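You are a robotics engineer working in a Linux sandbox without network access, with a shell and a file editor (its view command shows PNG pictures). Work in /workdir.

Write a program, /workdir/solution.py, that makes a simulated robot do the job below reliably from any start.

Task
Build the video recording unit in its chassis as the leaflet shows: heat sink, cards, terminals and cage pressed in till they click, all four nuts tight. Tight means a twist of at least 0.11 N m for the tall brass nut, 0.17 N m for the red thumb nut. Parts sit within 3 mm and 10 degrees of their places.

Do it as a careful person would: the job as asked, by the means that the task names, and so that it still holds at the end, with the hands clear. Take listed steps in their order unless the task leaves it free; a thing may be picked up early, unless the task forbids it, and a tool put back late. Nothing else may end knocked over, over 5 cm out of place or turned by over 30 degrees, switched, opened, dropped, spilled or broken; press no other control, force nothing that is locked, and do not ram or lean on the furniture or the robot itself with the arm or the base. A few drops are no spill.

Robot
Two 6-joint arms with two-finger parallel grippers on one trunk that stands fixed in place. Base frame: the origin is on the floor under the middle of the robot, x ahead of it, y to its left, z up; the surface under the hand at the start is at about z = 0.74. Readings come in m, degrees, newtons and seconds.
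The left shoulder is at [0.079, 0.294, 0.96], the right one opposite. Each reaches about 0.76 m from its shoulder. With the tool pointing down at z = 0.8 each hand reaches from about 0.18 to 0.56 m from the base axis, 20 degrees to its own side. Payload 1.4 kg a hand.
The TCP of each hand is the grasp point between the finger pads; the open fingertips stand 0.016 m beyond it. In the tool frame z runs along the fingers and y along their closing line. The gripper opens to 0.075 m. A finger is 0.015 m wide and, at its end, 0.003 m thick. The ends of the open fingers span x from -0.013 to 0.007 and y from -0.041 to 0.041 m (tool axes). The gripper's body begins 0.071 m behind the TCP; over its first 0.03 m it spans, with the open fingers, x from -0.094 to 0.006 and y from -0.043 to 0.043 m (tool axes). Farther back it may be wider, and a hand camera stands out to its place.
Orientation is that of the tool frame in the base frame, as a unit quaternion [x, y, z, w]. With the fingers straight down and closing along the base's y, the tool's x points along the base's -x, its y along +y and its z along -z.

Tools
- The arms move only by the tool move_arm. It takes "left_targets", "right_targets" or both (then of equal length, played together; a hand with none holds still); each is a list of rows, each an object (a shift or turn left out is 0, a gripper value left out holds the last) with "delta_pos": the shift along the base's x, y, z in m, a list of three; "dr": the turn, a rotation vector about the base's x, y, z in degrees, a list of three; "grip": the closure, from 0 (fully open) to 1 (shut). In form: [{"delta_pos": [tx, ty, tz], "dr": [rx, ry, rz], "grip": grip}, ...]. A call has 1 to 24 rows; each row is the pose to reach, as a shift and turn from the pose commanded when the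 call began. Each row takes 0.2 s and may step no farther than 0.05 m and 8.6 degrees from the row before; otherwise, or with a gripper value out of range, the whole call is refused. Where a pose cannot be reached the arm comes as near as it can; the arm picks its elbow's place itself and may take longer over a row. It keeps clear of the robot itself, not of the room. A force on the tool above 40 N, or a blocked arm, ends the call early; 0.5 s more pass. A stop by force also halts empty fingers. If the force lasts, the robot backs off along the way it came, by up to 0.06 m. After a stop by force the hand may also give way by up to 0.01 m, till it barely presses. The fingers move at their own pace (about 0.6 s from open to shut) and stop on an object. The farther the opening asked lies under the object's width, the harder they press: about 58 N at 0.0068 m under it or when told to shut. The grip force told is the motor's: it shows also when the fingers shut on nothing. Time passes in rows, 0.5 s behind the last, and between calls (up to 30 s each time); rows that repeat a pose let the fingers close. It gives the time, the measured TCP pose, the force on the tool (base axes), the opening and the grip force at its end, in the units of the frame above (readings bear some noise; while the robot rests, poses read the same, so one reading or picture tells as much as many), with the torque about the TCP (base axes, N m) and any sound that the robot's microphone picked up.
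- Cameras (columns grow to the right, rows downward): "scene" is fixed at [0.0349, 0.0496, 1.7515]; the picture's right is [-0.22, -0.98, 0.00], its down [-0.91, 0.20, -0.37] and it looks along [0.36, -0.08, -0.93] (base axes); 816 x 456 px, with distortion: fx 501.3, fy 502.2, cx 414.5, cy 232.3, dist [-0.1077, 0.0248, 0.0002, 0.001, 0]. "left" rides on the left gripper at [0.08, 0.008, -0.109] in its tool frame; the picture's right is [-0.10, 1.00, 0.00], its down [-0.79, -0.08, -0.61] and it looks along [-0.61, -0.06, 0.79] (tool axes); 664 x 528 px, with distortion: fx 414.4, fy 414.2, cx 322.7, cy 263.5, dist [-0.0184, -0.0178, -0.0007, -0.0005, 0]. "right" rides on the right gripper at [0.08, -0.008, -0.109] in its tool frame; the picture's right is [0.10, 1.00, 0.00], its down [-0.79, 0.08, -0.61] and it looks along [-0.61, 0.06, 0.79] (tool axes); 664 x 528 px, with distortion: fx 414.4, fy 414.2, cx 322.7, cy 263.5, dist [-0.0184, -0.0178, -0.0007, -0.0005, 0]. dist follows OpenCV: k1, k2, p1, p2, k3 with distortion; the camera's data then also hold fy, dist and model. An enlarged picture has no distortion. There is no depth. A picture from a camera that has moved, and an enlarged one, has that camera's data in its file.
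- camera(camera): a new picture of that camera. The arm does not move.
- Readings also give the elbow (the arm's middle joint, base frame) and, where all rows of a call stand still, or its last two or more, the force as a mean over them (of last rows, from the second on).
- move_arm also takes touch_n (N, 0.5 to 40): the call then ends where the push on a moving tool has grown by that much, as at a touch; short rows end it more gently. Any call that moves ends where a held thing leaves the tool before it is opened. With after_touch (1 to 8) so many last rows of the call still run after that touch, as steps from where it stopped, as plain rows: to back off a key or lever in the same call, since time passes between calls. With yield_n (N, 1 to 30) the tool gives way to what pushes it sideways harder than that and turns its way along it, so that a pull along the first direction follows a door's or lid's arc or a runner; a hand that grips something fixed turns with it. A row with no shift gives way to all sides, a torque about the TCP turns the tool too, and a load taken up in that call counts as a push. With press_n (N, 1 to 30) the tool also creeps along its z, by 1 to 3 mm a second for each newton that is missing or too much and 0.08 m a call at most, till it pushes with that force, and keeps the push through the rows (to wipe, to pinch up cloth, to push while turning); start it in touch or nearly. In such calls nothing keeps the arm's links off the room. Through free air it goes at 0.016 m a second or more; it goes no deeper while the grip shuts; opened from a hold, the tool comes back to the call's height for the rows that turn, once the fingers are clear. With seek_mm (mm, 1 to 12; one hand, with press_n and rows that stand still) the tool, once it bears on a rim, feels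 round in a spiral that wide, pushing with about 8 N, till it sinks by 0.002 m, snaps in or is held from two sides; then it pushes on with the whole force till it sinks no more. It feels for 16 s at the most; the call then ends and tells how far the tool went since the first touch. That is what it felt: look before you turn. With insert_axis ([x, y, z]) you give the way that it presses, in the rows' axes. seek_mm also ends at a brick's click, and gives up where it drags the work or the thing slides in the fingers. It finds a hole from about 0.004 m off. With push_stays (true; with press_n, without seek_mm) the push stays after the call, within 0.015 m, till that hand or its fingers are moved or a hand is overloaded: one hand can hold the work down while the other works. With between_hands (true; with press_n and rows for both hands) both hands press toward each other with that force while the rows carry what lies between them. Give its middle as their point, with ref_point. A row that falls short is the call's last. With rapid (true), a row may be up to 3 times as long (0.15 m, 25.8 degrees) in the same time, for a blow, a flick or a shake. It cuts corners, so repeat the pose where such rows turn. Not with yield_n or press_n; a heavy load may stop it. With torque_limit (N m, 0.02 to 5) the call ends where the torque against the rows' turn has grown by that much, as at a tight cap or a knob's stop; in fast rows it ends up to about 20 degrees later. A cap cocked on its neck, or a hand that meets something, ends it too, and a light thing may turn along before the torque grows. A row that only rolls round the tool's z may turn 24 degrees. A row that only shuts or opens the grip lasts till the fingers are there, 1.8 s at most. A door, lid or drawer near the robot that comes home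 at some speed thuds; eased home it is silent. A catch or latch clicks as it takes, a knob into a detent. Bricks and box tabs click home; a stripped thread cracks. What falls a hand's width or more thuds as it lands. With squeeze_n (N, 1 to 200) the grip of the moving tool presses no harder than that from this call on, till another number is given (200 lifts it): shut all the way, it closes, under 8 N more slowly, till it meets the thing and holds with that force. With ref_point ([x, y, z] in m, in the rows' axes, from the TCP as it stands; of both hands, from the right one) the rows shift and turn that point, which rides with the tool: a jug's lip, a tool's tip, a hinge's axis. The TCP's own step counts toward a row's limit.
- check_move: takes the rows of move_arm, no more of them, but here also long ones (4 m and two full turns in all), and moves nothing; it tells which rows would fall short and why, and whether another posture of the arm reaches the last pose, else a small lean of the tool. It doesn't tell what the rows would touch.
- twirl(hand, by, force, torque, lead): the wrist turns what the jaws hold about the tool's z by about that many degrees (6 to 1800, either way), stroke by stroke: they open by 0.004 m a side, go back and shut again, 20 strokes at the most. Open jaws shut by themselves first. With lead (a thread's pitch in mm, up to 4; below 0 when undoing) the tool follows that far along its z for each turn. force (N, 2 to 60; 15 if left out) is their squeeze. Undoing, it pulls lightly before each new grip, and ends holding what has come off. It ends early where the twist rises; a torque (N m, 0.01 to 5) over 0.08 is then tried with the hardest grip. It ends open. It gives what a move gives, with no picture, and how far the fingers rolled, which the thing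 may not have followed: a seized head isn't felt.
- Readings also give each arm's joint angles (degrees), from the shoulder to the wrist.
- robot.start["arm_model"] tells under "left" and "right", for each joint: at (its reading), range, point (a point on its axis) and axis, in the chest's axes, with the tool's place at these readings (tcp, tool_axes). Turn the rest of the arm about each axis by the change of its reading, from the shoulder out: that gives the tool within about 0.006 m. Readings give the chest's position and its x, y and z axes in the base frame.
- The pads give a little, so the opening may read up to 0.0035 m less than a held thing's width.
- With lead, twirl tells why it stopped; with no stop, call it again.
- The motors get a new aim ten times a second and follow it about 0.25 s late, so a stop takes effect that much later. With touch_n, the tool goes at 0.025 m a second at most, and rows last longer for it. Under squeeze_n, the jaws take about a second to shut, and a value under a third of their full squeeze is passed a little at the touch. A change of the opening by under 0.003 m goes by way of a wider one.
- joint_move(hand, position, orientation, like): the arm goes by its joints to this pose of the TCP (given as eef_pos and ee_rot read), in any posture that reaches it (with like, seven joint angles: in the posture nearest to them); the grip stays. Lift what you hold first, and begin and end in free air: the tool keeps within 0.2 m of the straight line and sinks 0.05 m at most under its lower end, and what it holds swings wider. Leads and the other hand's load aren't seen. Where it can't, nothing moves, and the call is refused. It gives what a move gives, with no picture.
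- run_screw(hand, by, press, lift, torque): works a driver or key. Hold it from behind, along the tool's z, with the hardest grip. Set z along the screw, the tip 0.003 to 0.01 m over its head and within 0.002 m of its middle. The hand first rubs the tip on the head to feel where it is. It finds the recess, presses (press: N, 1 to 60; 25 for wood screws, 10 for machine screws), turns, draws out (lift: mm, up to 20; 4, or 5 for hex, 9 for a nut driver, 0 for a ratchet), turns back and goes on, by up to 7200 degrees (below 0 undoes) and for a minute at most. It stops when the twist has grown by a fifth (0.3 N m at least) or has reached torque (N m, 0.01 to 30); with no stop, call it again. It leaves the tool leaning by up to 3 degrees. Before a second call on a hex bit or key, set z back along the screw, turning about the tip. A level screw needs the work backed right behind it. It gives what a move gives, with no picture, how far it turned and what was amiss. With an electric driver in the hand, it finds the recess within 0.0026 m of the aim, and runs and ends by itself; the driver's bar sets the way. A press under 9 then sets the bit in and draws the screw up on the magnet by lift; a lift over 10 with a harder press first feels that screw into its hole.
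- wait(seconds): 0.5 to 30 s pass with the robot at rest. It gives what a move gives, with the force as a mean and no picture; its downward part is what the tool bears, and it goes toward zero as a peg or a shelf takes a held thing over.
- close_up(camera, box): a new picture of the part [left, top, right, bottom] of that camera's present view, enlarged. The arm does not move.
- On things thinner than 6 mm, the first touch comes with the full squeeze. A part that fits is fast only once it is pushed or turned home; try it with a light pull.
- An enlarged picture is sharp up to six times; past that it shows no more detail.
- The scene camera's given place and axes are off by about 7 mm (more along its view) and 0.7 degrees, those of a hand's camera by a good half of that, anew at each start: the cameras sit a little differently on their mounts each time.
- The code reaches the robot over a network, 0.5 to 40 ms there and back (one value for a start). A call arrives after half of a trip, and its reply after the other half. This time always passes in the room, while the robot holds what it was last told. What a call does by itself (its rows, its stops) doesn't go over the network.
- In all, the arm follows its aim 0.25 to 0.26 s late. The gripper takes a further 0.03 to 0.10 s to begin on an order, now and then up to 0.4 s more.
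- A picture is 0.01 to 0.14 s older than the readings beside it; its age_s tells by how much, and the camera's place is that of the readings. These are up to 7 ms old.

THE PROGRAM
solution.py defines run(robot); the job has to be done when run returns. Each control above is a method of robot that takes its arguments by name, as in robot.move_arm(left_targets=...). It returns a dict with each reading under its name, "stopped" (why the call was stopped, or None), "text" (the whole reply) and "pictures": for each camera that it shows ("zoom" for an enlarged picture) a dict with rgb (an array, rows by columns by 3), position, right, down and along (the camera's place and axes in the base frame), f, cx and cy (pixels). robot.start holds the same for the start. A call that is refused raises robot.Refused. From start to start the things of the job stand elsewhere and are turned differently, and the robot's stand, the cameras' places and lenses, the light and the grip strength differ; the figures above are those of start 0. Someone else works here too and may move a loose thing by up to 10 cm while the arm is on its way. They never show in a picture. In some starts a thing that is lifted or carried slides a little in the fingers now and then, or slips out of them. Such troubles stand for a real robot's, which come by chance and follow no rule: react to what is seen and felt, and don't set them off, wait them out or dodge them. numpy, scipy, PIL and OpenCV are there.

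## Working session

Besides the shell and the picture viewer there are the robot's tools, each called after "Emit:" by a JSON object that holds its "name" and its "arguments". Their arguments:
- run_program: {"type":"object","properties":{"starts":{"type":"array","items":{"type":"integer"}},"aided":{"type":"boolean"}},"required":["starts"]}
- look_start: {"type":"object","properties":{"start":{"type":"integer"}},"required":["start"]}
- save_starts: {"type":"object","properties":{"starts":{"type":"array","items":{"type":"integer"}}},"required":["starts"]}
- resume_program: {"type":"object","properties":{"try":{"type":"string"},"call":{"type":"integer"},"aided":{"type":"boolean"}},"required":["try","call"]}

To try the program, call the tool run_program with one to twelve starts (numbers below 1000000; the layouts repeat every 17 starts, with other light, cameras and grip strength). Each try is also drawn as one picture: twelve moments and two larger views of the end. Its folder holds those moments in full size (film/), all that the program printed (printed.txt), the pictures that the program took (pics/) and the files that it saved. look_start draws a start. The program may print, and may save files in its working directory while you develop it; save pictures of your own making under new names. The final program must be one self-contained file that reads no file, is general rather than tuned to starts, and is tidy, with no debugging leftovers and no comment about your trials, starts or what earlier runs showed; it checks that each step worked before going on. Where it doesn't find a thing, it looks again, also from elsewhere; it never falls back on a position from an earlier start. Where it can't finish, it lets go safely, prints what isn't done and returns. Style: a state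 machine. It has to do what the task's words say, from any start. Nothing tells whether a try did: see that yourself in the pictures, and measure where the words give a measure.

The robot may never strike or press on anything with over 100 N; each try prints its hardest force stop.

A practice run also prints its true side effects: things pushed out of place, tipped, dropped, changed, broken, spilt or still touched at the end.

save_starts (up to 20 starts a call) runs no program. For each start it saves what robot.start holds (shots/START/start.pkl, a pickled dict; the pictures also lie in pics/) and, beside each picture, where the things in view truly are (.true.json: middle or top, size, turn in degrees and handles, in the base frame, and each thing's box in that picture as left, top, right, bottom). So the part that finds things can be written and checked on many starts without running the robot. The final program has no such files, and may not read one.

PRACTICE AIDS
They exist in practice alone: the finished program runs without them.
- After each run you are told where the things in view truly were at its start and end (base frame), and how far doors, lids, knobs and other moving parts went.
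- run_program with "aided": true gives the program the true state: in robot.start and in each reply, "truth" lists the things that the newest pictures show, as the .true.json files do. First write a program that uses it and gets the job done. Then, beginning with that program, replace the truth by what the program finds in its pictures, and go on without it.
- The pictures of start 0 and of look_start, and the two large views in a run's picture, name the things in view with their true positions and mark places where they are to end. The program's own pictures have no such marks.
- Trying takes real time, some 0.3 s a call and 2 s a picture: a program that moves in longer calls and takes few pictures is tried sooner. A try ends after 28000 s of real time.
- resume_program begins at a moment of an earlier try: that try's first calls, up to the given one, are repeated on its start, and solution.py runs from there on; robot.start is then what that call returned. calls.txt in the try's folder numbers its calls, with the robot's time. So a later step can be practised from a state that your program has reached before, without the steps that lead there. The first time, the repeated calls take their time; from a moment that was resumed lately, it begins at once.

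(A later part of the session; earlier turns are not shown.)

```bash
cd /workdir && cat src/i_search.py dev/runner.py
```

```text
# ---------------------------------------------------------------------------------------------- finding the parts

CELLS, SHIFTS, FINE, SPINS = 10, 8, 4, 24
HALF_TURN = [np.eye(3), spin(180 * Z)]
SYMMETRIES = {"heat sink": HALF_TURN, "power card": HALF_TURN, "memory card": HALF_TURN, "filter": HALF_TURN,
              "terminal": HALF_TURN, "cage": HALF_TURN, "disk": HALF_TURN, "coin cell": HALF_TURN,
              "fan": [R @ spin(a * X) for R in HALF_TURN for a in (0, 90, 180, 270)]}
ROUND = {"brass nut": Z, "red nut": Z, "coin cell": Y}
ALWAYS_UPRIGHT = ("board", "lid")


def facing(direction):
    """A rotation whose z axis is the given direction."""
    return spin(swing(Z, direction))


def sight_lines(kind):
    """Directions from which a part looks different (its own frame)."""
    if kind in ROUND:
        return [spin(a * X) @ Z for a in range(0, 181, 12)]
    k = np.arange(170) + 0.5
    z = 1 - 2 * k / len(k)
    lines = np.c_[np.sqrt(1 - z * z)[:, None] * np.c_[np.cos(2.39996 * k), np.sin(2.39996 * k)], z]
    merit = np.array([lines @ R.T @ (0.3, 0.5, 0.8) for R in SYMMETRIES.get(kind, HALF_TURN[:1])])
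    return lines[(merit[0] > merit.max(0) - 0.12) & ((z > 0.2) | (kind not in ALWAYS_UPRIGHT))]


@functools.lru_cache(3)
def templates(kind):
    """Rotations of a part relative to a camera, and for each the edges and colours that it shows, cell by cell."""
    model, side = MODELS[kind], 2 * CELLS + 3
    cell, distance = model.radius / CELLS, max(280, 4 * model.radius)
    grid = np.array([(u, v, 0) for u in np.arange(-CELLS, CELLS, 0.7) for v in np.arange(-CELLS, CELLS, 0.7)])
    rotations, blocks = [], []
    turns = np.array([spin(a * Z) for a in np.arange(SPINS) * 360 / SPINS])
    for line in sight_lines(kind):
        R, eye = facing(-line), model.middle + distance * line
        p, t = model.outline(eye)
        keep = ~model.hides(eye, p)
        p, t = (p[keep] - model.middle) @ R, t[keep] @ R
        names = model.colours_seen(eye, model.middle + cell * grid @ R.T)
        places = np.vstack([p * distance / (distance + p[:, 2:]) / cell, grid[names != ""]])
        weights = np.r_[np.hypot(t[:, 0], t[:, 1]) * model.step / cell, np.full(len(places) - len(p), 0.49)]
        normals = np.arctan2(t[:, 0], -t[:, 1]) / np.pi + 2 * np.arange(SPINS)[:, None] / SPINS
        planes = np.c_[np.round(normals * DIRECTIONS).astype(int) % DIRECTIONS,
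                       np.tile([DIRECTIONS + COLOURS.index(n) for n in names[names != ""]], (SPINS, 1))]
        u, v = np.clip(np.round(places @ turns[:, :2].transpose(0, 2, 1)).astype(int) + CELLS + 1, 0, side - 1).T
        rows = np.broadcast_to(np.arange(SPINS)[:, None], planes.shape)
        block_ = sparse.csr_matrix((np.tile(weights, SPINS).astype(np.float32),
                                    (rows.ravel(), ((planes * side + v.T) * side + u.T).ravel())),
                                   (SPINS, (DIRECTIONS + len(COLOURS)) * side * side))
        block_.data = np.minimum(block_.data, np.where(block_.indices < DIRECTIONS * side * side, 1, 2)).astype(np.float32)
        blocks.append(block_)
        rotations.append(turns @ R.T)
    return np.vstack(rotations), sparse.vstack(blocks).tocsr()


def hidden(view, pixels, covers, depth):
    """Which pixels are outside the picture or show one of the covers nearer than depth."""
    eye, ends = view.T[:3, 3], view.T[:3, 3] + depth * view.rays(pixels)
    result = ~view.inside(pixels, 0)
    for model, T in covers:
        result |= model.hides(apply(inv(T), eye), apply(inv(T), ends), model.halo)
    return result


def rough_poses(kind, view, place, covers, white, count):
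    """The poses near a place that best explain the edges and colours there, whichever way up."""
    model, eye = MODELS[kind], view.T[:3, 3]
    cell, distance, side = model.radius / CELLS, np.linalg.norm(place - eye), 2 * (CELLS + SHIFTS) + 3
    R = view.T[:3, :3] @ facing(view.T[:3, :3].T @ (place - eye))
    patch_ = view.redrawn(R, FINE * distance / cell, FINE * side)
    J = patch_.tensor(0)
    planes = [edge_strength(J, k * np.pi / DIRECTIONS) for k in range(DIRECTIONS)]
    planes = [cv2.dilate(p, np.ones((5, 5))) for p in planes]
    planes = np.dstack([p - 0.15 - 0.5 * cv2.blur(p, (31, 31)) for p in planes] + [COLOUR_WEIGHT * colour_odds(patch_.rgb, white)])
    planes = planes.reshape(side, FINE, side, FINE, -1).mean((1, 3))
    centres = FINE * np.stack(np.meshgrid(np.arange(side), np.arange(side)), -1).reshape(-1, 2) + (FINE - 1) / 2
    pixels = view.pixels(eye + 100 * patch_.rays(centres))
    planes[hidden(view, pixels, covers, (place - eye) @ view.T[:3, 2]).reshape(side, side)] = 0
    windows = np.lib.stride_tricks.sliding_window_view(planes.transpose(2, 0, 1), (2 * SHIFTS + 1,) * 2, (1, 2))
    rotations, matrix = templates(kind)
    scores = matrix @ windows.reshape(-1, (2 * SHIFTS + 1) ** 2).astype(np.float32)
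    rotations, best = R @ rotations, scores.max(1)
    lean = np.degrees(np.arccos(np.clip(np.abs(rotations[:, 2]).max(1), 0, 1)))
    merit = best - 0.004 * best.max() * np.maximum(lean - 8, 0)
    if kind in ALWAYS_UPRIGHT:
        merit[rotations[:, 2, 2] < 0.85] = -np.inf
    poses = []
    while len(poses) < count and np.isfinite(merit.max()):
        k = merit.argmax()
        dv, du = np.divmod(scores[k].argmax(), 2 * SHIFTS + 1)
        middle = place + cell * R @ (du - SHIFTS, dv - SHIFTS, 0)
        poses.append(pose(middle - rotations[k] @ model.middle, rotations[k]))
        merit[likeness(kind, rotations, rotations[k]) < 22] = -np.inf
    return poses


def likeness(kind, rotations, R):
    """The angle between each of a stack of rotations and R, apart from turns that leave the part the same."""
    twins = np.array([R @ S for S in SYMMETRIES.get(kind, HALF_TURN[:1])])
    if kind in ROUND:
        cosines = (rotations @ ROUND[kind]) @ (twins @ ROUND[kind]).T
    else:
        cosines = (np.einsum("...ij,kij->...k", rotations, twins) - 1) / 2
    return np.degrees(np.arccos(np.clip(cosines.max(-1), -1, 1)))


def lowered(model, T, way, base):
    """The pose moved along a direction till the part touches the mat, the table or a level base."""
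    for _ in range(3):
        points = apply(T, model.skin)
        T = shifted(T, -way / way[2] * np.percentile(points[:, 2] - np.maximum(ground(points), base), 1))
    return T


def levelled(kind, T):
    """The nearest pose in which the part lies square, and the angle to it."""
    model, up = MODELS[kind], T[2, :3]
    ups = [sign * axis for axis in np.eye(3) for sign in (1, -1)]
    if kind in ROUND:
        ups = [ROUND[kind], -ROUND[kind], unit(up - (up @ ROUND[kind]) * ROUND[kind] + 1e-9 * X)]
    turn = swing(T[:3, :3] @ max(ups, key=lambda axis: axis @ up), Z)
    return turned(T, turn, apply(T, model.middle)), np.linalg.norm(turn)


def colour_match(model, T, view, covers, white):
    """The mean odds of the model's colours where it shows, and that area in squared radii and as a share."""
    eye, middle = view.T[:3, 3], apply(T, model.middle)
    steps = np.linspace(-1, 1, 41) * model.radius
    points = middle + np.stack(np.meshgrid(steps, steps, [0]), -1).reshape(-1, 3) @ facing(middle - eye).T
    names = model.colours_seen(apply(inv(T), eye), apply(inv(T), points))
    pixels = view.pixels(points[names != ""])
    shown = ~hidden(view, pixels, covers, (middle - eye) @ view.T[:3, 2])
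    if shown.sum() < 10:
        return 0.0, 0.0, 0.0
    u, v = np.round(pixels[shown]).astype(int).T
    odds = colour_odds(view.smooth()[v, u][None], white)[0]
    odds = odds[np.arange(len(u)), [COLOURS.index(n) for n in names[names != ""][shown]]]
    return float(odds.mean()), len(u) / 400, float(shown.mean())


def judged(model, found, view, covers, white):
    """Adds to a fit how well the colours agree, which share of the part shows, and a merit to compare fits by."""
    found.colour, area, found.shown = colour_match(model, found.T, view, covers, white)
    length = found.count * model.step / model.radius * max(len(model.edges()[0]) / 750, 1)
    found.merit = CELLS * (found.score - 0.3) * length + COLOUR_WEIGHT * CELLS ** 2 * found.colour * area
    return found


def blurs_for(model):
    return tuple(np.geomspace(model.radius / CELLS, max(0.22, model.radius / 150), 5))


def refined(kind, view, T, covers, white, base, near=0):
    """Fits a part that lies loose, square on the ground if the picture allows that."""
    model, eye = MODELS[kind], view.T[:3, 3]
    blurs = blurs_for(model)[near:]
    T = lowered(model, T, apply(T, model.middle) - eye, base)
    found = fit(model, [view], T, trust((10, 10, 3), 15), blurs, covers, most=250)
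    square, lean = levelled(kind, found.T)
    if lean < 25:
        square = lowered(model, square, apply(square, model.middle) - eye, base)
        prior = trust((5, 5, 3 if base > 0 else 0.5), (0.4, 0.4, 10))
        square = fit(model, [view], square, prior, blurs[2 * (lean < 4):], covers, most=250)
        found = square if square.score > found.score - 0.03 else found
    return judged(model, found, view, covers, white)


def retilted(kind, view, T, covers, white, base):
    """Fits of a part that is tilted otherwise than at T, for long parallel edges may match at a wrong tilt."""
    model, middle = MODELS[kind], apply(T, MODELS[kind].middle)
    axes, way = facing(middle - view.T[:3, 3]), middle - view.T[:3, 3]
    turns = itertools.product(range(-24, 25, 8), range(-24, 25, 8), (-5, 0, 5))
    poses = [lowered(model, turned(T, axes @ turn, middle), way, base) for turn in turns]
    return [refined(kind, view, start, covers, white, base, 2)
            for _, start in slide(model, view, poses, 0.4 * model.radius, model.radius / 30, covers)[:5]]


def confirmed(model, view, T, covers, white):
    """Fits a part closely to a pose that is already well known."""
    return judged(model, fit(model, [view], T, trust(1.5, 2), blurs_for(model)[2:], covers), view, covers, white)


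def right_way_round(view, T, covers):
    """The lid's pose or the same turned by half, whichever has the holes where the picture shows them."""
    def holes(T):
        p, t = along(MODELS["lid"].marks, 0.7)
        pixels, normals = image_normals(view, apply(T, p), t @ T[:3, :3].T)
        shown = ~hidden(view, pixels, covers, np.linalg.norm(apply(T, p[0]) - view.T[:3, 3]) - 30)
        shade = shades(view.rgb).mean(2)
        contrasts = []
        for ring_ in np.split(np.arange(len(p)), 2):
            if shown[ring_].all():
                (u, v), r = pixels[ring_].mean(0).round().astype(int), int(np.ptp(pixels[ring_], axis=0).max()) + 1
                around = shade[max(v - r, 0):v + r + 1, max(u - r, 0):u + r + 1]
                contrasts.append(np.abs(cv2.blur(around, (r // 3 + 1,) * 2) - np.median(around)).max())
        return min(contrasts, default=0.2)

    return max((T, T @ pose(R=HALF_TURN[1])), key=holes)


def convincing(found):
    return found.score > 0.64 and found.colour > 0.05 and found.shown > 0.55 and found.score + 0.3 * found.colour > 0.8


def recognise(kind, view, place, covers, white, known=None, base=TABLE_Z):
    """The best fit of a part near a place. A known pose that still fits is only refined."""
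    model, fits = MODELS[kind], []
    if known is not None:
        fits = [refined(kind, view, known, covers, white, base)]
        if fits[0].score > (0.78 if kind == "heat sink" else 0.7) and fits[0].colour > 0.05:
            return fits[0]
        best = max(fits[0], confirmed(model, view, known, covers, white), key=lambda found: found.score)
        if best.score > 0.6 and best.colour > 0.5 and gap(best.T, known, model.middle)[0] < 5:
            return best
    fits += [refined(kind, view, T, covers, white, base) for T in rough_poses(kind, view, place, covers, white, 7)]
    best = max(fits, key=lambda found: found.merit)
    for start in sorted(fits, key=lambda found: -found.merit)[:4]:
        if kind == "heat sink" and 0.3 < best.score < 0.78 and best.colour > 0.2 and best.shown > 0.5:
            best = max([best] + retilted(kind, view, start.T, covers, white, base), key=lambda found: found.merit)
    if kind == "lid" and (known is None or gap(best.T, known)[0] > 8 or gap(best.T, known)[1] % 175 > 10):
        best.T = right_way_round(view, best.T, covers)
    elif kind == "lid" and gap(best.T, known)[1] > 90:
        best.T = best.T @ pose(R=HALF_TURN[1])
    return best
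"""Runs the src modules with debugging output, state pickles and resume."""
from dbg import *
import os,time,io,json,traceback
S=load()
from data import KIND
CFG=json.load(open('/workdir/dev/cfg.json'))
class Spy:
    def __init__(s,r): s.r=r;s.start=r.start;s.Refused=r.Refused;s.n=0;s.pics=0;s.t=r.start.get('t',0);s.truth={};s.see(r.start)
    job=None
    def kit(s,j):
        k=S.inv(j.bench.trunk)[:3,3]-(560,-13,750);return np.r_[np.round(k[:2]/50)*50,0]+(560,-12.85,750)
    def see(s,x):
        s.t=x.get('t',s.t)
        if x.get('truth'): s.last_truth=x['truth']
    def __getattr__(s,k):
        def f(**kw):
            s.n+=1;x=getattr(s.r,k)(**kw);s.see(x);s.pics+=k in('camera','close_up')
            odd=[l for l in x['text'].split('\n') if l.strip() and not l.startswith(('left_','right_','chest','t:','left joints allow','right joints allow','stops so far','heard'))]
            if k not in('camera','close_up') and odd: debug('  !!',k,odd[0][:150])
            s.last=x
            if x.get('truth') and k=='close_up' and s.job and s.job.todo and s.job.state.value in('align','lower','inspect','locate','approach','reach_nut'):
                j=s.job;T=[t for t in x['truth'] if KIND.get(t['name'])==j.todo[0].kind];f=[t for t in x['truth'] if t['name']=='dust filter']
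                for t in T[:2]: debug('     true',np.round(1000*np.array(t['centre'])-s.kit(j),1).tolist(),'yaw',t['yaw'],'tilt',t['tilt'],np.round(1000*np.array(t['foot_top_z'])-750).tolist())
            return x
        return f
SPY=None;LOG=None;NS=[0]
def debug(*a):
    print('%4d %6.1f'%(SPY.n,SPY.t),*a,file=LOG,flush=True)
def snap(name,view,items,covers=()):
    NS[0]+=1;os.makedirs('snaps',exist_ok=True)
    im=draw(S,view,items,covers);cv2.putText(im,'%d %s'%(SPY.n,name),(4,24),0,.8,(255,255,255),2)
    Image.fromarray(im).save('snaps/%04d_%03d.jpg'%(SPY.n,NS[0]%1000),quality=82)
    if CFG.get('keep'):
        v=dict(rgb=cv2.imencode('.jpg',view.rgb,[1,97])[1],f=view.f,centre=view.centre,T=view.T,name=name,items=[T for m,T in items],kinds=[next((k for k,x in S.MODELS.items() if x is m),None) for m,T in items])
        pickle.dump(v,open('snaps/%04d_%03d.pkl'%(SPY.n,NS[0]%1000),'wb'))
TRACE=[]
def trace(arm,aims): CFG.get('keep') and TRACE.append(dict(n=SPY.n,side=arm.side,aims=np.array([S.joints(arm.side,T) for T in aims]),q=arm.q,force=arm.force,moment=arm.moment,width=arm.width,told=SPY.last[arm.side+'_joint angles']))
S.print=lambda *a:None;S.debug=debug;S.snap=snap;S.trace=trace
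class P(pickle.Pickler):
    def persistent_id(s,o): return 'robot' if o is SPY else None
def dump(job,path):
    c=None
    if job.bench: c,job.bench.cache=job.bench.cache,{}
    with open(path,'wb') as f: P(f).dump(job)
    if job.bench: job.bench.cache=c
def restore(path,robot=None):
    class U(pickle.Unpickler):
        def persistent_load(s,k): return robot
    return U(open(path,'rb')).load()
def run(robot):
    global SPY,LOG
    SPY=Spy(robot);LOG=open('debug.txt','w');os.makedirs('states',exist_ok=True);S.SPY=SPY
    if SPY.t>0:
        CFG.update(CFG.get('by',{}).get(os.getcwd().split('start')[-1],{}))
        job=restore(CFG['resume'],SPY);SPY.n=int(os.path.basename(CFG['resume']).split('_')[0])
    else: job=S.Job(SPY)
    SPY.job=job
    if CFG.get('hook'): exec(open(CFG['hook']).read(),dict(S.__dict__,S=S,job=job,SPY=SPY,CFG=CFG))
    n=0
    skipped=[]
    while job.state is not S.State.DONE:
        if job.state.value in('next_step','plan','locate','reach_nut','search','recover','give_up'): dump(job,'states/%04d_%s.pkl'%(SPY.n,job.state.value))
        if CFG.get('until') and eval(CFG['until'],dict(S.__dict__,job=job,n=n,t=SPY.t)): break
        t0=time.process_time();st=job.state
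        try: job.step()
        except Exception:
            debug('CRASH',traceback.format_exc());print(traceback.format_exc()[-400:])
            job.state=S.State.DONE if st in(S.State.GIVE_UP,S.State.FINISH) or not job.bench else S.State.GIVE_UP
        n+=1
        if st is S.State.GIVE_UP and job.state is S.State.FINISH and not job.arm.load and CFG.get('go_on',1) and job.todo[0].kind!='board':
            job.now.thing and setattr(job.now.thing,'seated',True);skipped.append(job.todo.pop(0).kind);job.state=S.State.NEXT_STEP
        if time.process_time()-t0>6: debug('  slow',st.value,'%.1f'%(time.process_time()-t0))
    print('skipped',skipped,'left',[x.kind for x in job.todo]);debug('skipped',skipped,'left',[x.kind for x in job.todo])
    pickle.dump(TRACE,open('trace.pkl','wb'));dump(job,'end.pkl');debug('end',job.state.value,'pics',SPY.pics,'cpu %.0f'%time.process_time())
    print('calls',SPY.n,'t',SPY.t,'pics',SPY.pics)
```

```bash
cd /workdir && cat src/k_plan.py; grep -n "TRUNK\|SURROUNDINGS" src/*.py; sed -n '/^def trunk_room/,$p' src/d_kinematics.py
```

```text
# ---------------------------------------------------------------------------------------------- choosing grasps

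# Where each part may be gripped: closing axis, the box between the two faces, and what such a grip costs extra.
HANDLES = {
    "board": [(1, (-12, 6), (-30, -18), (2, 14.7), 0), (0, (-12, 6), (-30, -18), (2, 14.7), 0.5),
              (1, (-12, 12), (37.8, 46.2), (2, 8.6), 7), (0, (-42.2, -33.8), (-16, 16), (2, 8.7), 7)],
    "brass nut": [(1, (-0.5, 0.5), (-8, 8), (13.5, 21.5), 0)],
    "red nut": [(1, (-0.5, 0.5), (-12, 12), (5.5, 13.5), 0)],
    "coin cell": [(1, (-7.5, 7.5), (-1.6, 1.6), (2, 19), 0)],
    "heat sink": [(1, (-16, 16), (-16, 16), (0, 18.3), 0), (0, (-16, 16), (-16, 16), (0, 18.3), 0.7)],
    "power card": [(1, (-8, 8), (-5, 5), (10.8, 28.8), 0), (0, (-21, 21), (-1, 1), (0, 32), 0.5)],
    "memory card": [(1, (-1, 1), (-27, 27), (0, 28), 0.5), (0, (-2.2, 2.2), (-12, 12), (10, 25), 0)],
    "terminal": [(1, (-5, 5), (-12, 12), (6, 18), 0), (0, (-5, 5), (-12, 12), (6, 18), 0)],
    "fan": [(1, (-5, 5), (-20, 20), (0, 40), 0), (0, (-5, 5), (-20, 20), (0, 40), 0.5)],
    "filter": [(1, (-1.5, 1.5), (-20, 20), (0, 56), 0.5), (0, (-1.5, 1.5), (-15, 15), (42, 56), 0)],
    "cage": [(1, (-22, 22), (-1.9, 1.9), (20, 40), 0), (1, (-20, 20), (-27, 27), (5, 22), 2)],
    "disk": [(1, (-25, 25), (-7.5, 7.5), (40, 70), 0)],
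    "lid": [(0, (-14, 14), (-24, 24), (66, 83), 0)]}
# More handles, for parts that lie awkwardly.
SPARE_HANDLES = {
    "brass nut": [(2, (-4, 4), (-4, 4), (0, 22), 2)], "red nut": [(2, (-4, 4), (-4, 4), (0, 14), 2)],
    "coin cell": [(0, (-10, 10), (-1.6, 1.6), (9.5, 10.5), 2)], "heat sink": [(2, (-16, 16), (-16, 16), (0, 18.3), 1)],
    "power card": [(2, (-12, 12), (-1, 1), (0, 32), 1)], "memory card": [(2, (-1, 1), (-14, 14), (0, 28), 1)],
    "terminal": [(2, (-3, 3), (-11, 11), (0, 18), 1)], "filter": [(2, (-1.5, 1.5), (-14, 14), (0, 56), 1)],
    "disk": [(2, (-25, 25), (-7.5, 7.5), (0, 70), 2), (1, (20, 50), (-7.5, 7.5), (40, 70), 2)]}
# The axes that may point up when a part is laid down on the way, and the holders that keep it upright.
RESTS = {"board": [Z], "brass nut": [Z, X, -Z], "red nut": [Z, X, -Z], "coin cell": [Y], "heat sink": [Z, X, Y],
         "power card": [Y], "memory card": [X], "terminal": [Z, X, Y], "fan": [Z, X], "filter": [X], "cage": [Z, Y],
         "disk": [X], "lid": [Z]}
STANDS = {"power card": ["power card"], "memory card": ["memory card"], "coin cell": ["coin cell"], "filter": ["filter"],
          "disk": ["disk a", "disk b"]}
LEAST_ROOM, REGRASP = 0.2, 6.0
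# The levels of the fingertips on the lid's ribs, the middle of those ribs and the point between the lid's holes.
LID_GRIPS, LID_RIBS, LID_HOLES = (69.0, 71.5), at(0, 0, 76), at(0, POSTS[0][1], SHOULDER_Z - LID_Z)


class Grips:
    """Tool poses in a part's frame, with their widths and costs. Those of a group have the same orientation.
    Bold grips are more, and they make do with narrower margins."""

    def __init__(self, kind, bold, poses, width, cost, group):
        self.poses, self.width, self.cost, self.group = map(np.array, (poses, width, cost, group))
        self.first = np.flatnonzero(np.diff(self.group, prepend=-1))
        self.bold, self.release_gap, self.leeway = (True, 0.2, 1.0) if bold else (False, 0.8, LEEWAY)
        self.pick_gap = 6.0 if kind == "lid" else 1.5 if bold else 3.0

    def least(self, values):
        return np.minimum.reduceat(values, self.first)

    def shell(self, side, width, rough):
        return hand_shell(side, width, rough) * np.float32([1, 1, 1, 0.35 if self.bold else 1])


@functools.lru_cache(2)
def grips_of(kind, bold=False):
    """All ways to lay the finger pads on a handle. A wide patch of contact is cheap
    if it lies near the part's middle and well inside the pads."""
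    rows, depths, ample = [], (3, 4.5) * bold + (6, 8, 10, 12.5, 15, 18, 22, 27), 5.2 if "nut" in kind else 3.6
    for axis, *ranges, extra in HANDLES[kind] + SPARE_HANDLES.get(kind, []) * bold:
        closing, start = np.eye(3)[axis], -Z if axis < 2 else X
        face = np.array(list(itertools.product(*([np.mean(r)] if k == axis else np.linspace(*r, int(np.ptp(r)) + 1)
                                                 for k, r in enumerate(ranges)))))
        middle = face.mean(0)
        for sign, turn in itertools.product((1, -1), range(0, 360, 3 if axis < 2 else 9)):
            z = spin(turn * closing) @ start
            if z[2] > -0.4 and kind in ALWAYS_UPRIGHT or turn and kind == "coin cell" and axis == 1:
                continue
            R = np.array([np.cross(sign * closing, z), sign * closing, z]).T
            local = (face - middle) @ R
            places = np.array([(x, 0, local[:, 2].min() + depth - 16) for depth in depths for x in (-6, -3, 0, 3, 6, 10, 14)])
            if kind == "lid":
                lowest = ((places[:, None] + FINGER_TIP) @ R[2]).min(1) + middle[2]
                places = np.vstack([places + (level - lowest[:, None]) * R[2] for level in LID_GRIPS])[::2]
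            x, z = (local[:, k] - places[:, k, None] for k in (0, 2))
            inside = np.min([FINGER_FRONT - x, 16 - z, 0.755 * (x - FINGER[0][1] - 0.87 * (z - 16)), z + 13.5], 0)
            on, margin = inside > 1.5 - 0.9 * bold, np.sort(inside, 1)[:, -min(8, len(face) // 2)]
            count = np.maximum(on.sum(1), 1)
            centre = on @ face / count[:, None]
            spread = np.sqrt(np.maximum(on @ (face ** 2).sum(1) / count - (centre ** 2).sum(1), 1e-6))
            off, rim = np.linalg.norm(np.cross(centre - middle, start), axis=1), np.abs((on * x).sum(1) / count + 2)
            cost = (2.6 / spread) ** 2 + (off / 7) ** 2 + (rim / 9) ** 2 + (np.maximum(ample - margin, 0) / 1.3) ** 2
            group = rows[-1][3] + 1 if rows else 0
            rows += [(pose(middle + R @ p, R), np.ptp(ranges[axis]), extra + c, group) for p, c in zip(places, cost) if c < 4.5 + 5.5 * bold]
    return Grips(kind, bold, *zip(*rows))


def twins(kind, T):
    """The poses in which a part looks just as at T. The side that is up counts as its top."""
    middle = MODELS[kind].middle
    if kind not in ROUND:
        poses = np.array([T @ pose(middle - S @ middle, S) for S in SYMMETRIES.get(kind, HALF_TURN[:1])])
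        return poses[poses[:, 2, 2] > poses[:, 2, 2].max() - 0.4]
    poses = np.array([T @ turned(HERE, a * ROUND[kind], middle) for a in range(360)])
    if kind == "coin cell":
        return poses[::3]
    if abs(T[2, 2]) > 0.94:
        return poses[::10]
    level = np.abs(poses[:180, 2, 1]).argmin()
    return poses[(level + np.add.outer((0, 180), (0, -12, 12, -24, 24, -36, 36)).ravel()) % 360]


def like(kind, T, other):
    """The pose nearest to another one in which a part looks just as at T."""
    if kind not in ROUND:
        return min(twins(kind, T), key=lambda twin: gap(twin, other)[1])
    middle, axis, now = MODELS[kind].middle, T[:3, :3] @ ROUND[kind], other[:3, :3] @ ROUND[kind]
    R = spin(swing(now, axis if axis @ now > 0 or kind != "coin cell" else -axis)) @ other[:3, :3]
    return pose(apply(T, middle) - R @ middle, R)


def slack(poses, point, tilts, lifts=(0,), axes=(X, Y)):
    """The poses, also tilted about a point and raised, and what each of these departures costs (a column)."""
    turns = [0 * X] + [sign * a * axis for a in tilts for axis in axes for sign in (1, -1)]
    ways = list(itertools.product(poses, turns, lifts))
    return (np.array([shifted(turned(T, turn, point), lift * Z) for T, turn, lift in ways]),
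            np.array([[0.7 * np.linalg.norm(turn) + 0.6 * lift] for _, turn, lift in ways]))


def behind_trunk(arm, tools):
    """Whether the trunk stands between the hand's camera and the fingertips."""
    tools = arm.kit @ tools
    eye, tip = (tools @ arm.mount)[..., :3, 3] + 20 * Z, tools[..., :3, 3]
    return (eye[..., 0] < TRUNK_EDGE[0]) & (np.cross(tip - eye, at(TRUNK_EDGE[0], 0, TRUNK_EDGE[1] + 5) - eye)[..., 1] < 0)


def posture_cost(arm, tools, least=LEEWAY):
    """Joints near their limits, a leaning hand and a camera that looks along the table or at the trunk all cost."""
    spare = arm.reach(tools)
    lean, sight = (np.degrees(np.arccos(np.clip(-tools[..., 2, :3] @ axis, -1, 1))) for axis in (Z, arm.mount[:3, 2]))
    cost = (np.maximum(12 - spare, 0) / 5.5) ** 2 + (lean / 60) ** 2 + (np.maximum(sight - 55, 0) / 16) ** 2
    cost += 4 * np.maximum(LEEWAY - spare, 0) + 4 * behind_trunk(arm, tools)
    return np.where((spare > least) & (lean < 70), cost, np.inf)


def room_cost(room):
    return np.where(room > LEAST_ROOM, (np.maximum(3 - room, 0) / 1.4) ** 2, np.inf)


class Site:
    """What it costs an arm to hold a part at any of some poses, and lift above them, with each grip.
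    The costs start as lower bounds."""

    def __init__(self, arm, relief, grips, poses, gap_, wanted=True, extra=0.0, lift=0.0):
        self.arm, self.relief, self.grips, self.poses, self.gap = arm, relief, grips, poses, gap_
        self.base = np.full((len(poses), len(grips.cost)), np.inf)
        for row, T, more in zip(self.base, poses, np.broadcast_to(extra, self.base.shape)):
            tools = T @ grips.poses[grips.first]
            slope = np.degrees(np.arcsin(np.abs(tools[:, 2, 1]).clip(0, 1)))
            rough = np.where((slope < 32) & (leeway(arm.readings(tools)) > -6) & (tools[:, 2, 2] < -0.3), (slope / 16) ** 2, np.inf)
            some = np.flatnonzero(np.isfinite(rough[grips.group]) & wanted)
            row[some] = posture_cost(arm, T @ grips.poses[some], grips.leeway) + rough[grips.group[some]] + more[some]
            if lift:
                row[some] += np.clip(1 - arm.reach(shifted(T, lift * Z) @ grips.poses[some]), 0, 12)
        self.cost, self.sure = self.base.copy(), ~np.isfinite(self.base)
        self.measure(*np.nonzero(~self.sure), True)

    def measure(self, k, i, rough=False):
        for width in np.unique(self.grips.width[i]):
            some = (self.grips.width[i] == width) & ~self.sure[k, i]
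            a, b = k[some], i[some]
            room = self.relief.room(self.poses[a] @ self.grips.poses[b], self.grips.shell(self.arm.side, width + 2 * self.gap, rough))
            self.cost[a, b] = self.base[a, b] + room_cost(room)
            self.sure[a, b] = not rough


class InHand:
    """Stands for the site where a part was taken: only the grip nearest to the one that holds it is open."""

    def __init__(self, arm, grips):
        self.grips, self.poses = grips, [HERE]
        self.cost = np.full((1, len(grips.cost)), np.inf)
        self.sure = np.ones(self.cost.shape, bool)
        if arm.load:
            tools = np.array([inv(T) @ arm.T for T in twins(arm.load.kind, arm.T @ arm.load.T)])[:, None, :3]
            apart = (((tools - grips.poses[:, :3]) * (30, 30, 30, 1)) ** 2).sum((2, 3))
            self.cost[0, apart.min(0).argmin()] = 0

    def measure(self, k, i):
        pass


def cheapest(sites, extra=0.0, bound=np.inf):
    """The cheapest grip that serves at all the sites: its cost, its number and the part's pose at each site."""
    for batch in range(20, 400, 10):
        total = sites[0].grips.cost + extra + sum(site.cost.min(0) for site in sites)
        best = np.argsort(total)[:batch]
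        best = best[total[best] < bound]
        choices = [site.cost[:, best].argmin(0) for site in sites]
        sure = np.all([site.sure[k, best] for site, k in zip(sites, choices)], 0)
        if not len(best):
            break
        n = sure.argmax()
        if sure[n] and total[best[n]] < total[best[0]] + 0.3:
            return total[best[n]], best[n], [site.poses[k[n]] for site, k in zip(sites, choices)]
        for site, k in zip(sites, choices):
            site.measure(k, best)
    return np.inf, None, None


def on_ground(model, R):
    """The pose with that orientation in which the part touches z = 0 with its middle over the origin."""
    return pose(-(R @ model.middle) * (1, 1, 0) - (model.corners @ R[2]).min() * Z, R)


def free_places(relief, corners, hollow, rng):
    """Frames on level ground, spread over the table, in which the outline of some corners meets nothing.
    A hollow part may stand over low things."""
    level = np.min([ground(FIELD + 9 * d) for d in (X, -X, Y, -Y)], 0)
    blocked = (relief.height(FIELD, 5) > level + 0.5) | (FIELD[..., 0] < TABLE_FRONT + 15) | (FIELD[..., 0] > MAT[0][1] + 20)
    blocked = blocked + 1e4 * (relief.height(FIELD, 5) > 45)
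    reach = int(np.linalg.norm(corners[:, :2], axis=1).max() / FIELD_CELL) + 1
    places = []
    for R in (spin(a * Z) for a in range(0, 360, 15)):
        foot = np.zeros((2 * reach + 1,) * 2, np.float32)
        outline = cv2.convexHull(np.round((corners @ R.T)[:, 1::-1] / FIELD_CELL + reach).astype(np.int32))
        cv2.drawContours(foot, [outline], 0, 1e-4 if hollow else 1, -1)
        cv2.drawContours(foot, [outline], 0, 1, 1)
        free = cv2.filter2D(np.pad(np.float32(blocked), 1, constant_values=1), -1, foot, borderType=cv2.BORDER_REPLICATE)[1:-1, 1:-1] < 0.5
        margin = np.minimum(cv2.distanceTransform(np.uint8(free), cv2.DIST_L2, 3), 4)[free]
        spots = FIELD[free][np.argsort(rng.random(len(margin)) - margin)]
        spots = spots[np.unique(np.floor(spots[:, 0] / 25) * 100 + np.floor(spots[:, 1] / 25), return_index=True)[1]]
        places += [pose(spot + ground(spot) * Z, R) for spot in spots]
    return rng.permutation(np.reshape(places, (-1, 4, 4)))


class Rest:
    """One way of putting a part down, and the places (frames on the ground) where there is room for it."""

    def __init__(self, kind, relief, rng, up=None, holder=None):
        model, R = MODELS[kind], np.eye(3) if holder else spin(swing(up, Z))
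        self.model, self.holder, self.T = model, holder, on_ground(model, R)
        angles = np.array([(0, 0, 0)] + [a * axis for axis in (X, Y) for a in (-6, -3, 3, 6)], float)
        angles = angles[:1] if model.radius > 45 else angles * (0.7 if holder else 1)
        self.leans = np.array([on_ground(model, spin(a) @ R) for a in angles])
        self.leans[:, :2, 3] *= not holder
        self.lean_costs = (np.linalg.norm(angles, axis=1, keepdims=True) / (3 if holder else 5)) ** 2
        if holder:
            self.places = np.array([pose((*HOLDERS[holder][0], 0), R) for R in HALF_TURN])
            if (relief.height(self.places[:1, :3, 3]) > 1).any():
                self.places = self.places[:0]
            return
        self.places = free_places(relief, apply(self.T, model.corners), kind == "lid", rng)[:450]

    def ground_costs(self, grips):
        """For each grip: what the ground and the part itself make it cost to take the part up, and to put it down."""
        costs = []
        for T in self.leans:
            tools, cost = T @ grips.poses, np.full(len(grips.cost), np.inf)
            for width in np.unique(grips.width):
                some = (grips.width == width) & (np.abs(tools[:, 2, 1]) < 0.02) & (tools[:, 2, 2] < -0.3)
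                shell = grips.shell("left", width, True)
                cost[some] = room_cost((tools[some, 2, :3] @ shell[:, :3].T - shell[:, 3]).min(1) + tools[some, 2, 3])
            costs.append(cost)
        up, relief = np.full(len(grips.cost), np.inf), Relief([(self.model, self.T)], alone=True)
        for width, rough in itertools.product(np.unique(grips.width), (True, False)):
            some = (grips.width == width) & np.isfinite(costs[0] if rough else up)
            up[some] = room_cost(relief.room(self.T @ grips.poses[some], grips.shell("left", width + 2 * grips.pick_gap, rough)))
        return up, np.min(costs + self.lean_costs, 0)

    def place_costs(self, arm, relief, grips, useful):
        """Rough costs for each place and each useful group of grips."""
        costs = np.full((len(self.places), len(grips.first)), np.inf)
        tools = self.places[:, None] @ self.T @ grips.poses[grips.first[useful]]
        some = posture_cost(arm, tools)
        free = np.isfinite(some)
        tools = tools[free]
        tools[:, 2, 3] += 6
        some[free] += np.where(relief.room(tools, hand_shell(arm.side, 30, True)[::5]) > 0, 0, np.inf)
        costs[:, useful] = some
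        return costs


class Move:
    """An arm takes a part at start, with the tool at pick, and holds it with the tool at grip (both in the part's
    frame). It carries the part to end: its seat, a holder or the ground. Let go there, the part comes to rest."""

    def __init__(self, side, grips, number, thing, start, end, onto, rest):
        self.side, self.grip, self.width = side, grips.poses[number], grips.width[number]
        self.start, self.end, self.onto, self.rest = like(thing.kind, thing.T, start), end, onto, rest
        self.pick = inv(self.start) @ start @ self.grip


def rests_of(kind, before, relief, rng):
    """The ways to put a part down. The holder that it stood in before is none of them."""
    rests = [Rest(kind, relief, rng, up=up) for up in RESTS[kind]]
    rests += [Rest(kind, before, rng, holder=name) for name in STANDS.get(kind, ())]
    return [rest for rest in rests if len(rest.places)]


def plan(bench, arms, thing, seat, prices, rng):
    """The next move that brings a part toward its seat. prices: extra costs for each arm, a regrasp and a direct move."""
    least, move = plan_with(grips_of(thing.kind), bench, arms, thing, seat, prices, rng)
    if least > 20:
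        cost, other = plan_with(grips_of(thing.kind, True), bench, arms, thing, seat, prices, rng)
        if cost + 7 < least:
            return cost + 7, other
    return least, move


def plan_with(grips, bench, arms, thing, goal, prices, rng):
    kind, relief, loose = thing.kind, bench.relief(thing), grips.bold and goal.fastening != "thread"
    if kind == "lid":
        starts, askew = slack([thing.T], apply(thing.T, LID_RIBS), (4, 8, 12, 16) * loose, axes=[thing.T[:3, 1]])
    else:
        starts, askew = slack(twins(kind, thing.T), thing.middle, (4,) * loose)
    goals, awry = slack(twins(kind, pose(goal.place)), goal.place + LID_HOLES * (kind == "lid"), (3,) * loose,
                        (0, min(goal.depth - 2.5, 6))[:1 + (loose and not goal.fastening)])
    if kind == "memory card":
        awry = awry + (np.maximum(np.degrees(np.arccos(-grips.poses[:, 2, 2].clip(-1, 1))) - 38, 0) / 6) ** 2
    pick = {side: Site(arm, bench.relief(), grips, starts, grips.pick_gap, extra=prices[side] + askew)
            if thing in bench.things else InHand(arm, grips) for side, arm in arms.items()}
    seat = {side: Site(arm, relief, grips, goals, grips.release_gap, extra=awry, lift=goal.headroom) for side, arm in arms.items()}
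    least, move = np.inf, None
    for side in arms:
        cost, number, poses = cheapest([pick[side], seat[side]], prices["direct"], least)
        if cost < least:
            least, move = cost, Move(side, grips, number, thing, *poses, "seat", pose(goal.place))
    debug(f"  direct {least:.1f}; pick", [round(cheapest([s])[0], 1) for s in pick.values()], "seat", [round(cheapest([s])[0], 1) for s in seat.values()])  #d
    step = prices["regrasp"]
    if least < step + 3:
        return least, move
    rests = rests_of(kind, bench.relief(), relief, rng)
    grounds = [rest.ground_costs(grips) for rest in rests]
    tables = [{side: rest.place_costs(arm, relief, grips, np.isfinite(grips.least(down))) for side, arm in arms.items()}
              for rest, (_, down) in zip(rests, grounds)]

    def over_places(table, costs):
        return np.min([(table[side] + grips.least(grips.cost + costs[side])).min(1) for side in arms], 0)

    onward = {side: np.full(len(grips.cost), np.inf) for side in arms}
    for again in range(3):
        ahead = [over_places(table, {side: up + np.minimum(seat[side].cost.min(0), onward[side]) for side in arms})
                 for table, (up, _) in zip(tables, grounds)]
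        for side in arms if again < 2 and rests else ():
            onward[side] = step + prices["delay"] + np.min([down + (table[side] + value[:, None]).min(0)[grips.group]
                                              for table, value, (_, down) in zip(tables, ahead, grounds)], 0)
    offers = sorted((total, n, j) for n, (table, value, (_, down)) in enumerate(zip(tables, ahead, grounds))
                    for j, total in enumerate(step + value + over_places(table, {s: down + pick[s].cost.min(0) for s in arms})))
    good = 0
    for total, n, j in offers[:70]:
        if total > least - 0.5 or good >= 12:
            break
        rest, (up, down) = rests[n], grounds[n]
        place, first, then = rest.places[j], (np.inf, None), np.inf
        for side, arm in arms.items():
            site = Site(arm, relief, grips, place @ rest.leans, grips.pick_gap, np.isfinite(down + pick[side].cost.min(0)), rest.lean_costs)
            cost, number, poses = cheapest([pick[side], site], bound=min(first[0], least - step))
            if cost < first[0]:
                first = cost, Move(side, grips, number, thing, *poses, rest.holder or "ground", place @ rest.T)
        for side, arm in arms.items() if first[1] else ():
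            site = Site(arm, relief, grips, (place @ rest.T)[None], grips.pick_gap, np.isfinite(up), 0.5 * (side != first[1].side))
            then = min(then, cheapest([site, seat[side]], up, then)[0])
            then = min(then, cheapest([site], up + onward[side], then)[0])
        good += np.isfinite(then)
        if first[0] + step + then < least:
            least, move = first[0] + step + then, first[1]
    return least, move
src/b_models.py:104:SURROUNDINGS = Model([box((-30, 300), (318, 700), (TABLE_Z, 31), "tray"), box((-10, 280), (345, 700), (31, 55), "cloth"),
src/b_models.py:108:TRUNK = Model([box((-200, 145), (-380, 380), (500, 841), "trunk")]
src/b_models.py:110:TRUNK_EDGE = (165.0, 862.0)
src/b_models.py:111:TRUNK_SEEN = Model([box((-200, TRUNK_EDGE[0]), (-360, 360), (TRUNK_EDGE[1] - 15, TRUNK_EDGE[1]), "trunk")])
src/d_kinematics.py:10:TRUNK_ZONE = (162.0, 852.0)
src/d_kinematics.py:42:    room = (R[:, 0] @ corners.T).min(1) + p[:, 0] - TRUNK_ZONE[0]
src/d_kinematics.py:45:    room[near] = np.maximum(x - TRUNK_ZONE[0], z - TRUNK_ZONE[1]).min(1)
src/e_world.py:31:    stamp(heights, SURROUNDINGS, HERE)
src/j_bench.py:112:                               lambda models: Relief([*models, (TRUNK, self.trunk)]))
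src/j_bench.py:117:                               lambda models: Relief([*models, (FOG, HERE), (TRUNK, self.trunk)]))
src/j_bench.py:130:        for model, T in [(CHASSIS, HERE), (FIXTURES, HERE), (TRUNK_SEEN, self.trunk)] + [
src/j_bench.py:152:        return [(CHASSIS, HERE), (SURROUNDINGS, HERE), (TRUNK_SEEN, self.trunk)] + [(thing.model, thing.T) for thing in self.things]
src/j_bench.py:189:        taken = silhouettes(view, [*arm.cover(), (OFF_TABLE, HERE), (SURROUNDINGS, HERE), (TRUNK_SEEN, self.trunk)]
src/k_plan.py:124:    return (eye[..., 0] < TRUNK_EDGE[0]) & (np.cross(tip - eye, at(TRUNK_EDGE[0], 0, TRUNK_EDGE[1] + 5) - eye)[..., 1] < 0)
def trunk_room(side, q):
    """For a stack of postures: how far the hand stays from the zone that the robot keeps free round its trunk."""
    R, p = map(np.float32, forward(side, q))
    points, corners = hand_outline(side)
    room = (R[:, 0] @ corners.T).min(1) + p[:, 0] - TRUNK_ZONE[0]
    near = room < 20
    x, z = (R[near, k] @ points.T + p[near, k, None] for k in (0, 2))
    room[near] = np.maximum(x - TRUNK_ZONE[0], z - TRUNK_ZONE[1]).min(1)
    return room


@functools.cache
def hand_outline(side):
    """Points along the ridges of the hand, and those of them that span its hull."""
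    ridges = [ridge for solid in finger_solids(WIDEST) + body_solids(side) for ridge in solid.ridges()]
    points = np.vstack([*ridges, along(ridges, 15)[0]])
    points = np.float32(points[np.unique(np.floor(points / 14), axis=0, return_index=True)[1]])
    return points, points[ConvexHull(points).vertices]


def joints(side, T):
    """Joint angles for tool poses (base frame; one or a stack). Out of reach, the elbow's angle is 0."""
    x, z = T[..., :3, 0], T[..., :3, 2]
    w = T[..., :3, 3] + T[..., :3, :3] @ FLANGE - SHOULDER * (1, SIDES[side], 1)
    waist = np.arctan2(w[..., 1], w[..., 0])
    c, s = np.cos(waist), np.sin(waist)
    yaw = np.arcsin(np.clip(c * z[..., 1] - s * z[..., 0], -1, 1))
    lean = np.arctan2(c * z[..., 0] + s * z[..., 1], z[..., 2]) % (2 * np.pi)
    u = np.hypot(w[..., 0], w[..., 1]) - SHOULDER_OUT - WRIST * np.sin(lean)
    v = w[..., 2] - WRIST * np.cos(lean)
    elbow = np.arccos(np.clip((u * u + v * v - UPPER ** 2 - FORE ** 2) / (2 * UPPER * FORE), -1, 1))
    shoulder = np.arctan2(u, v) - np.arctan2(FORE * np.sin(elbow), UPPER + FORE * np.cos(elbow))
    x_out, x_across = c * x[..., 0] + s * x[..., 1], c * x[..., 1] - s * x[..., 0]
    roll = np.arctan2(np.cos(yaw) * x_across - np.sin(yaw) * (np.sin(lean) * x_out + np.cos(lean) * x[..., 2]),
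                      np.cos(lean) * x_out - np.sin(lean) * x[..., 2])
    return np.degrees(np.stack([waist, shoulder, elbow, lean - shoulder - elbow, yaw, roll], -1))


def leeway(q):
    """Degrees by which the joint nearest to its limit stays inside it. Those of a stretched elbow count less."""
    spare = q - JOINT_LOW
    spare[..., 2] = np.interp(spare[..., 2], (-11, 0, 10, 150), (-8, 0, 2.5, 72.5))
    return np.minimum(spare, JOINT_HIGH - q).min(-1)


def bent(q, least):
    """The posture, drawn in if its elbow is bent by less than that."""
    return q + max(least - q[2], 0) * np.array([0, -0.5, 1, -0.5, 0, 0])


def jacobian(side, q, point=None):
    """Shift (mm) of the TCP or another point of the tool, and turn (degrees), for a degree of each joint."""
    T, points, axes = chain(side, q)
    return np.vstack([np.radians(np.cross(axes, (T[:3, 3] if point is None else point) - points)).T, axes.T])
```

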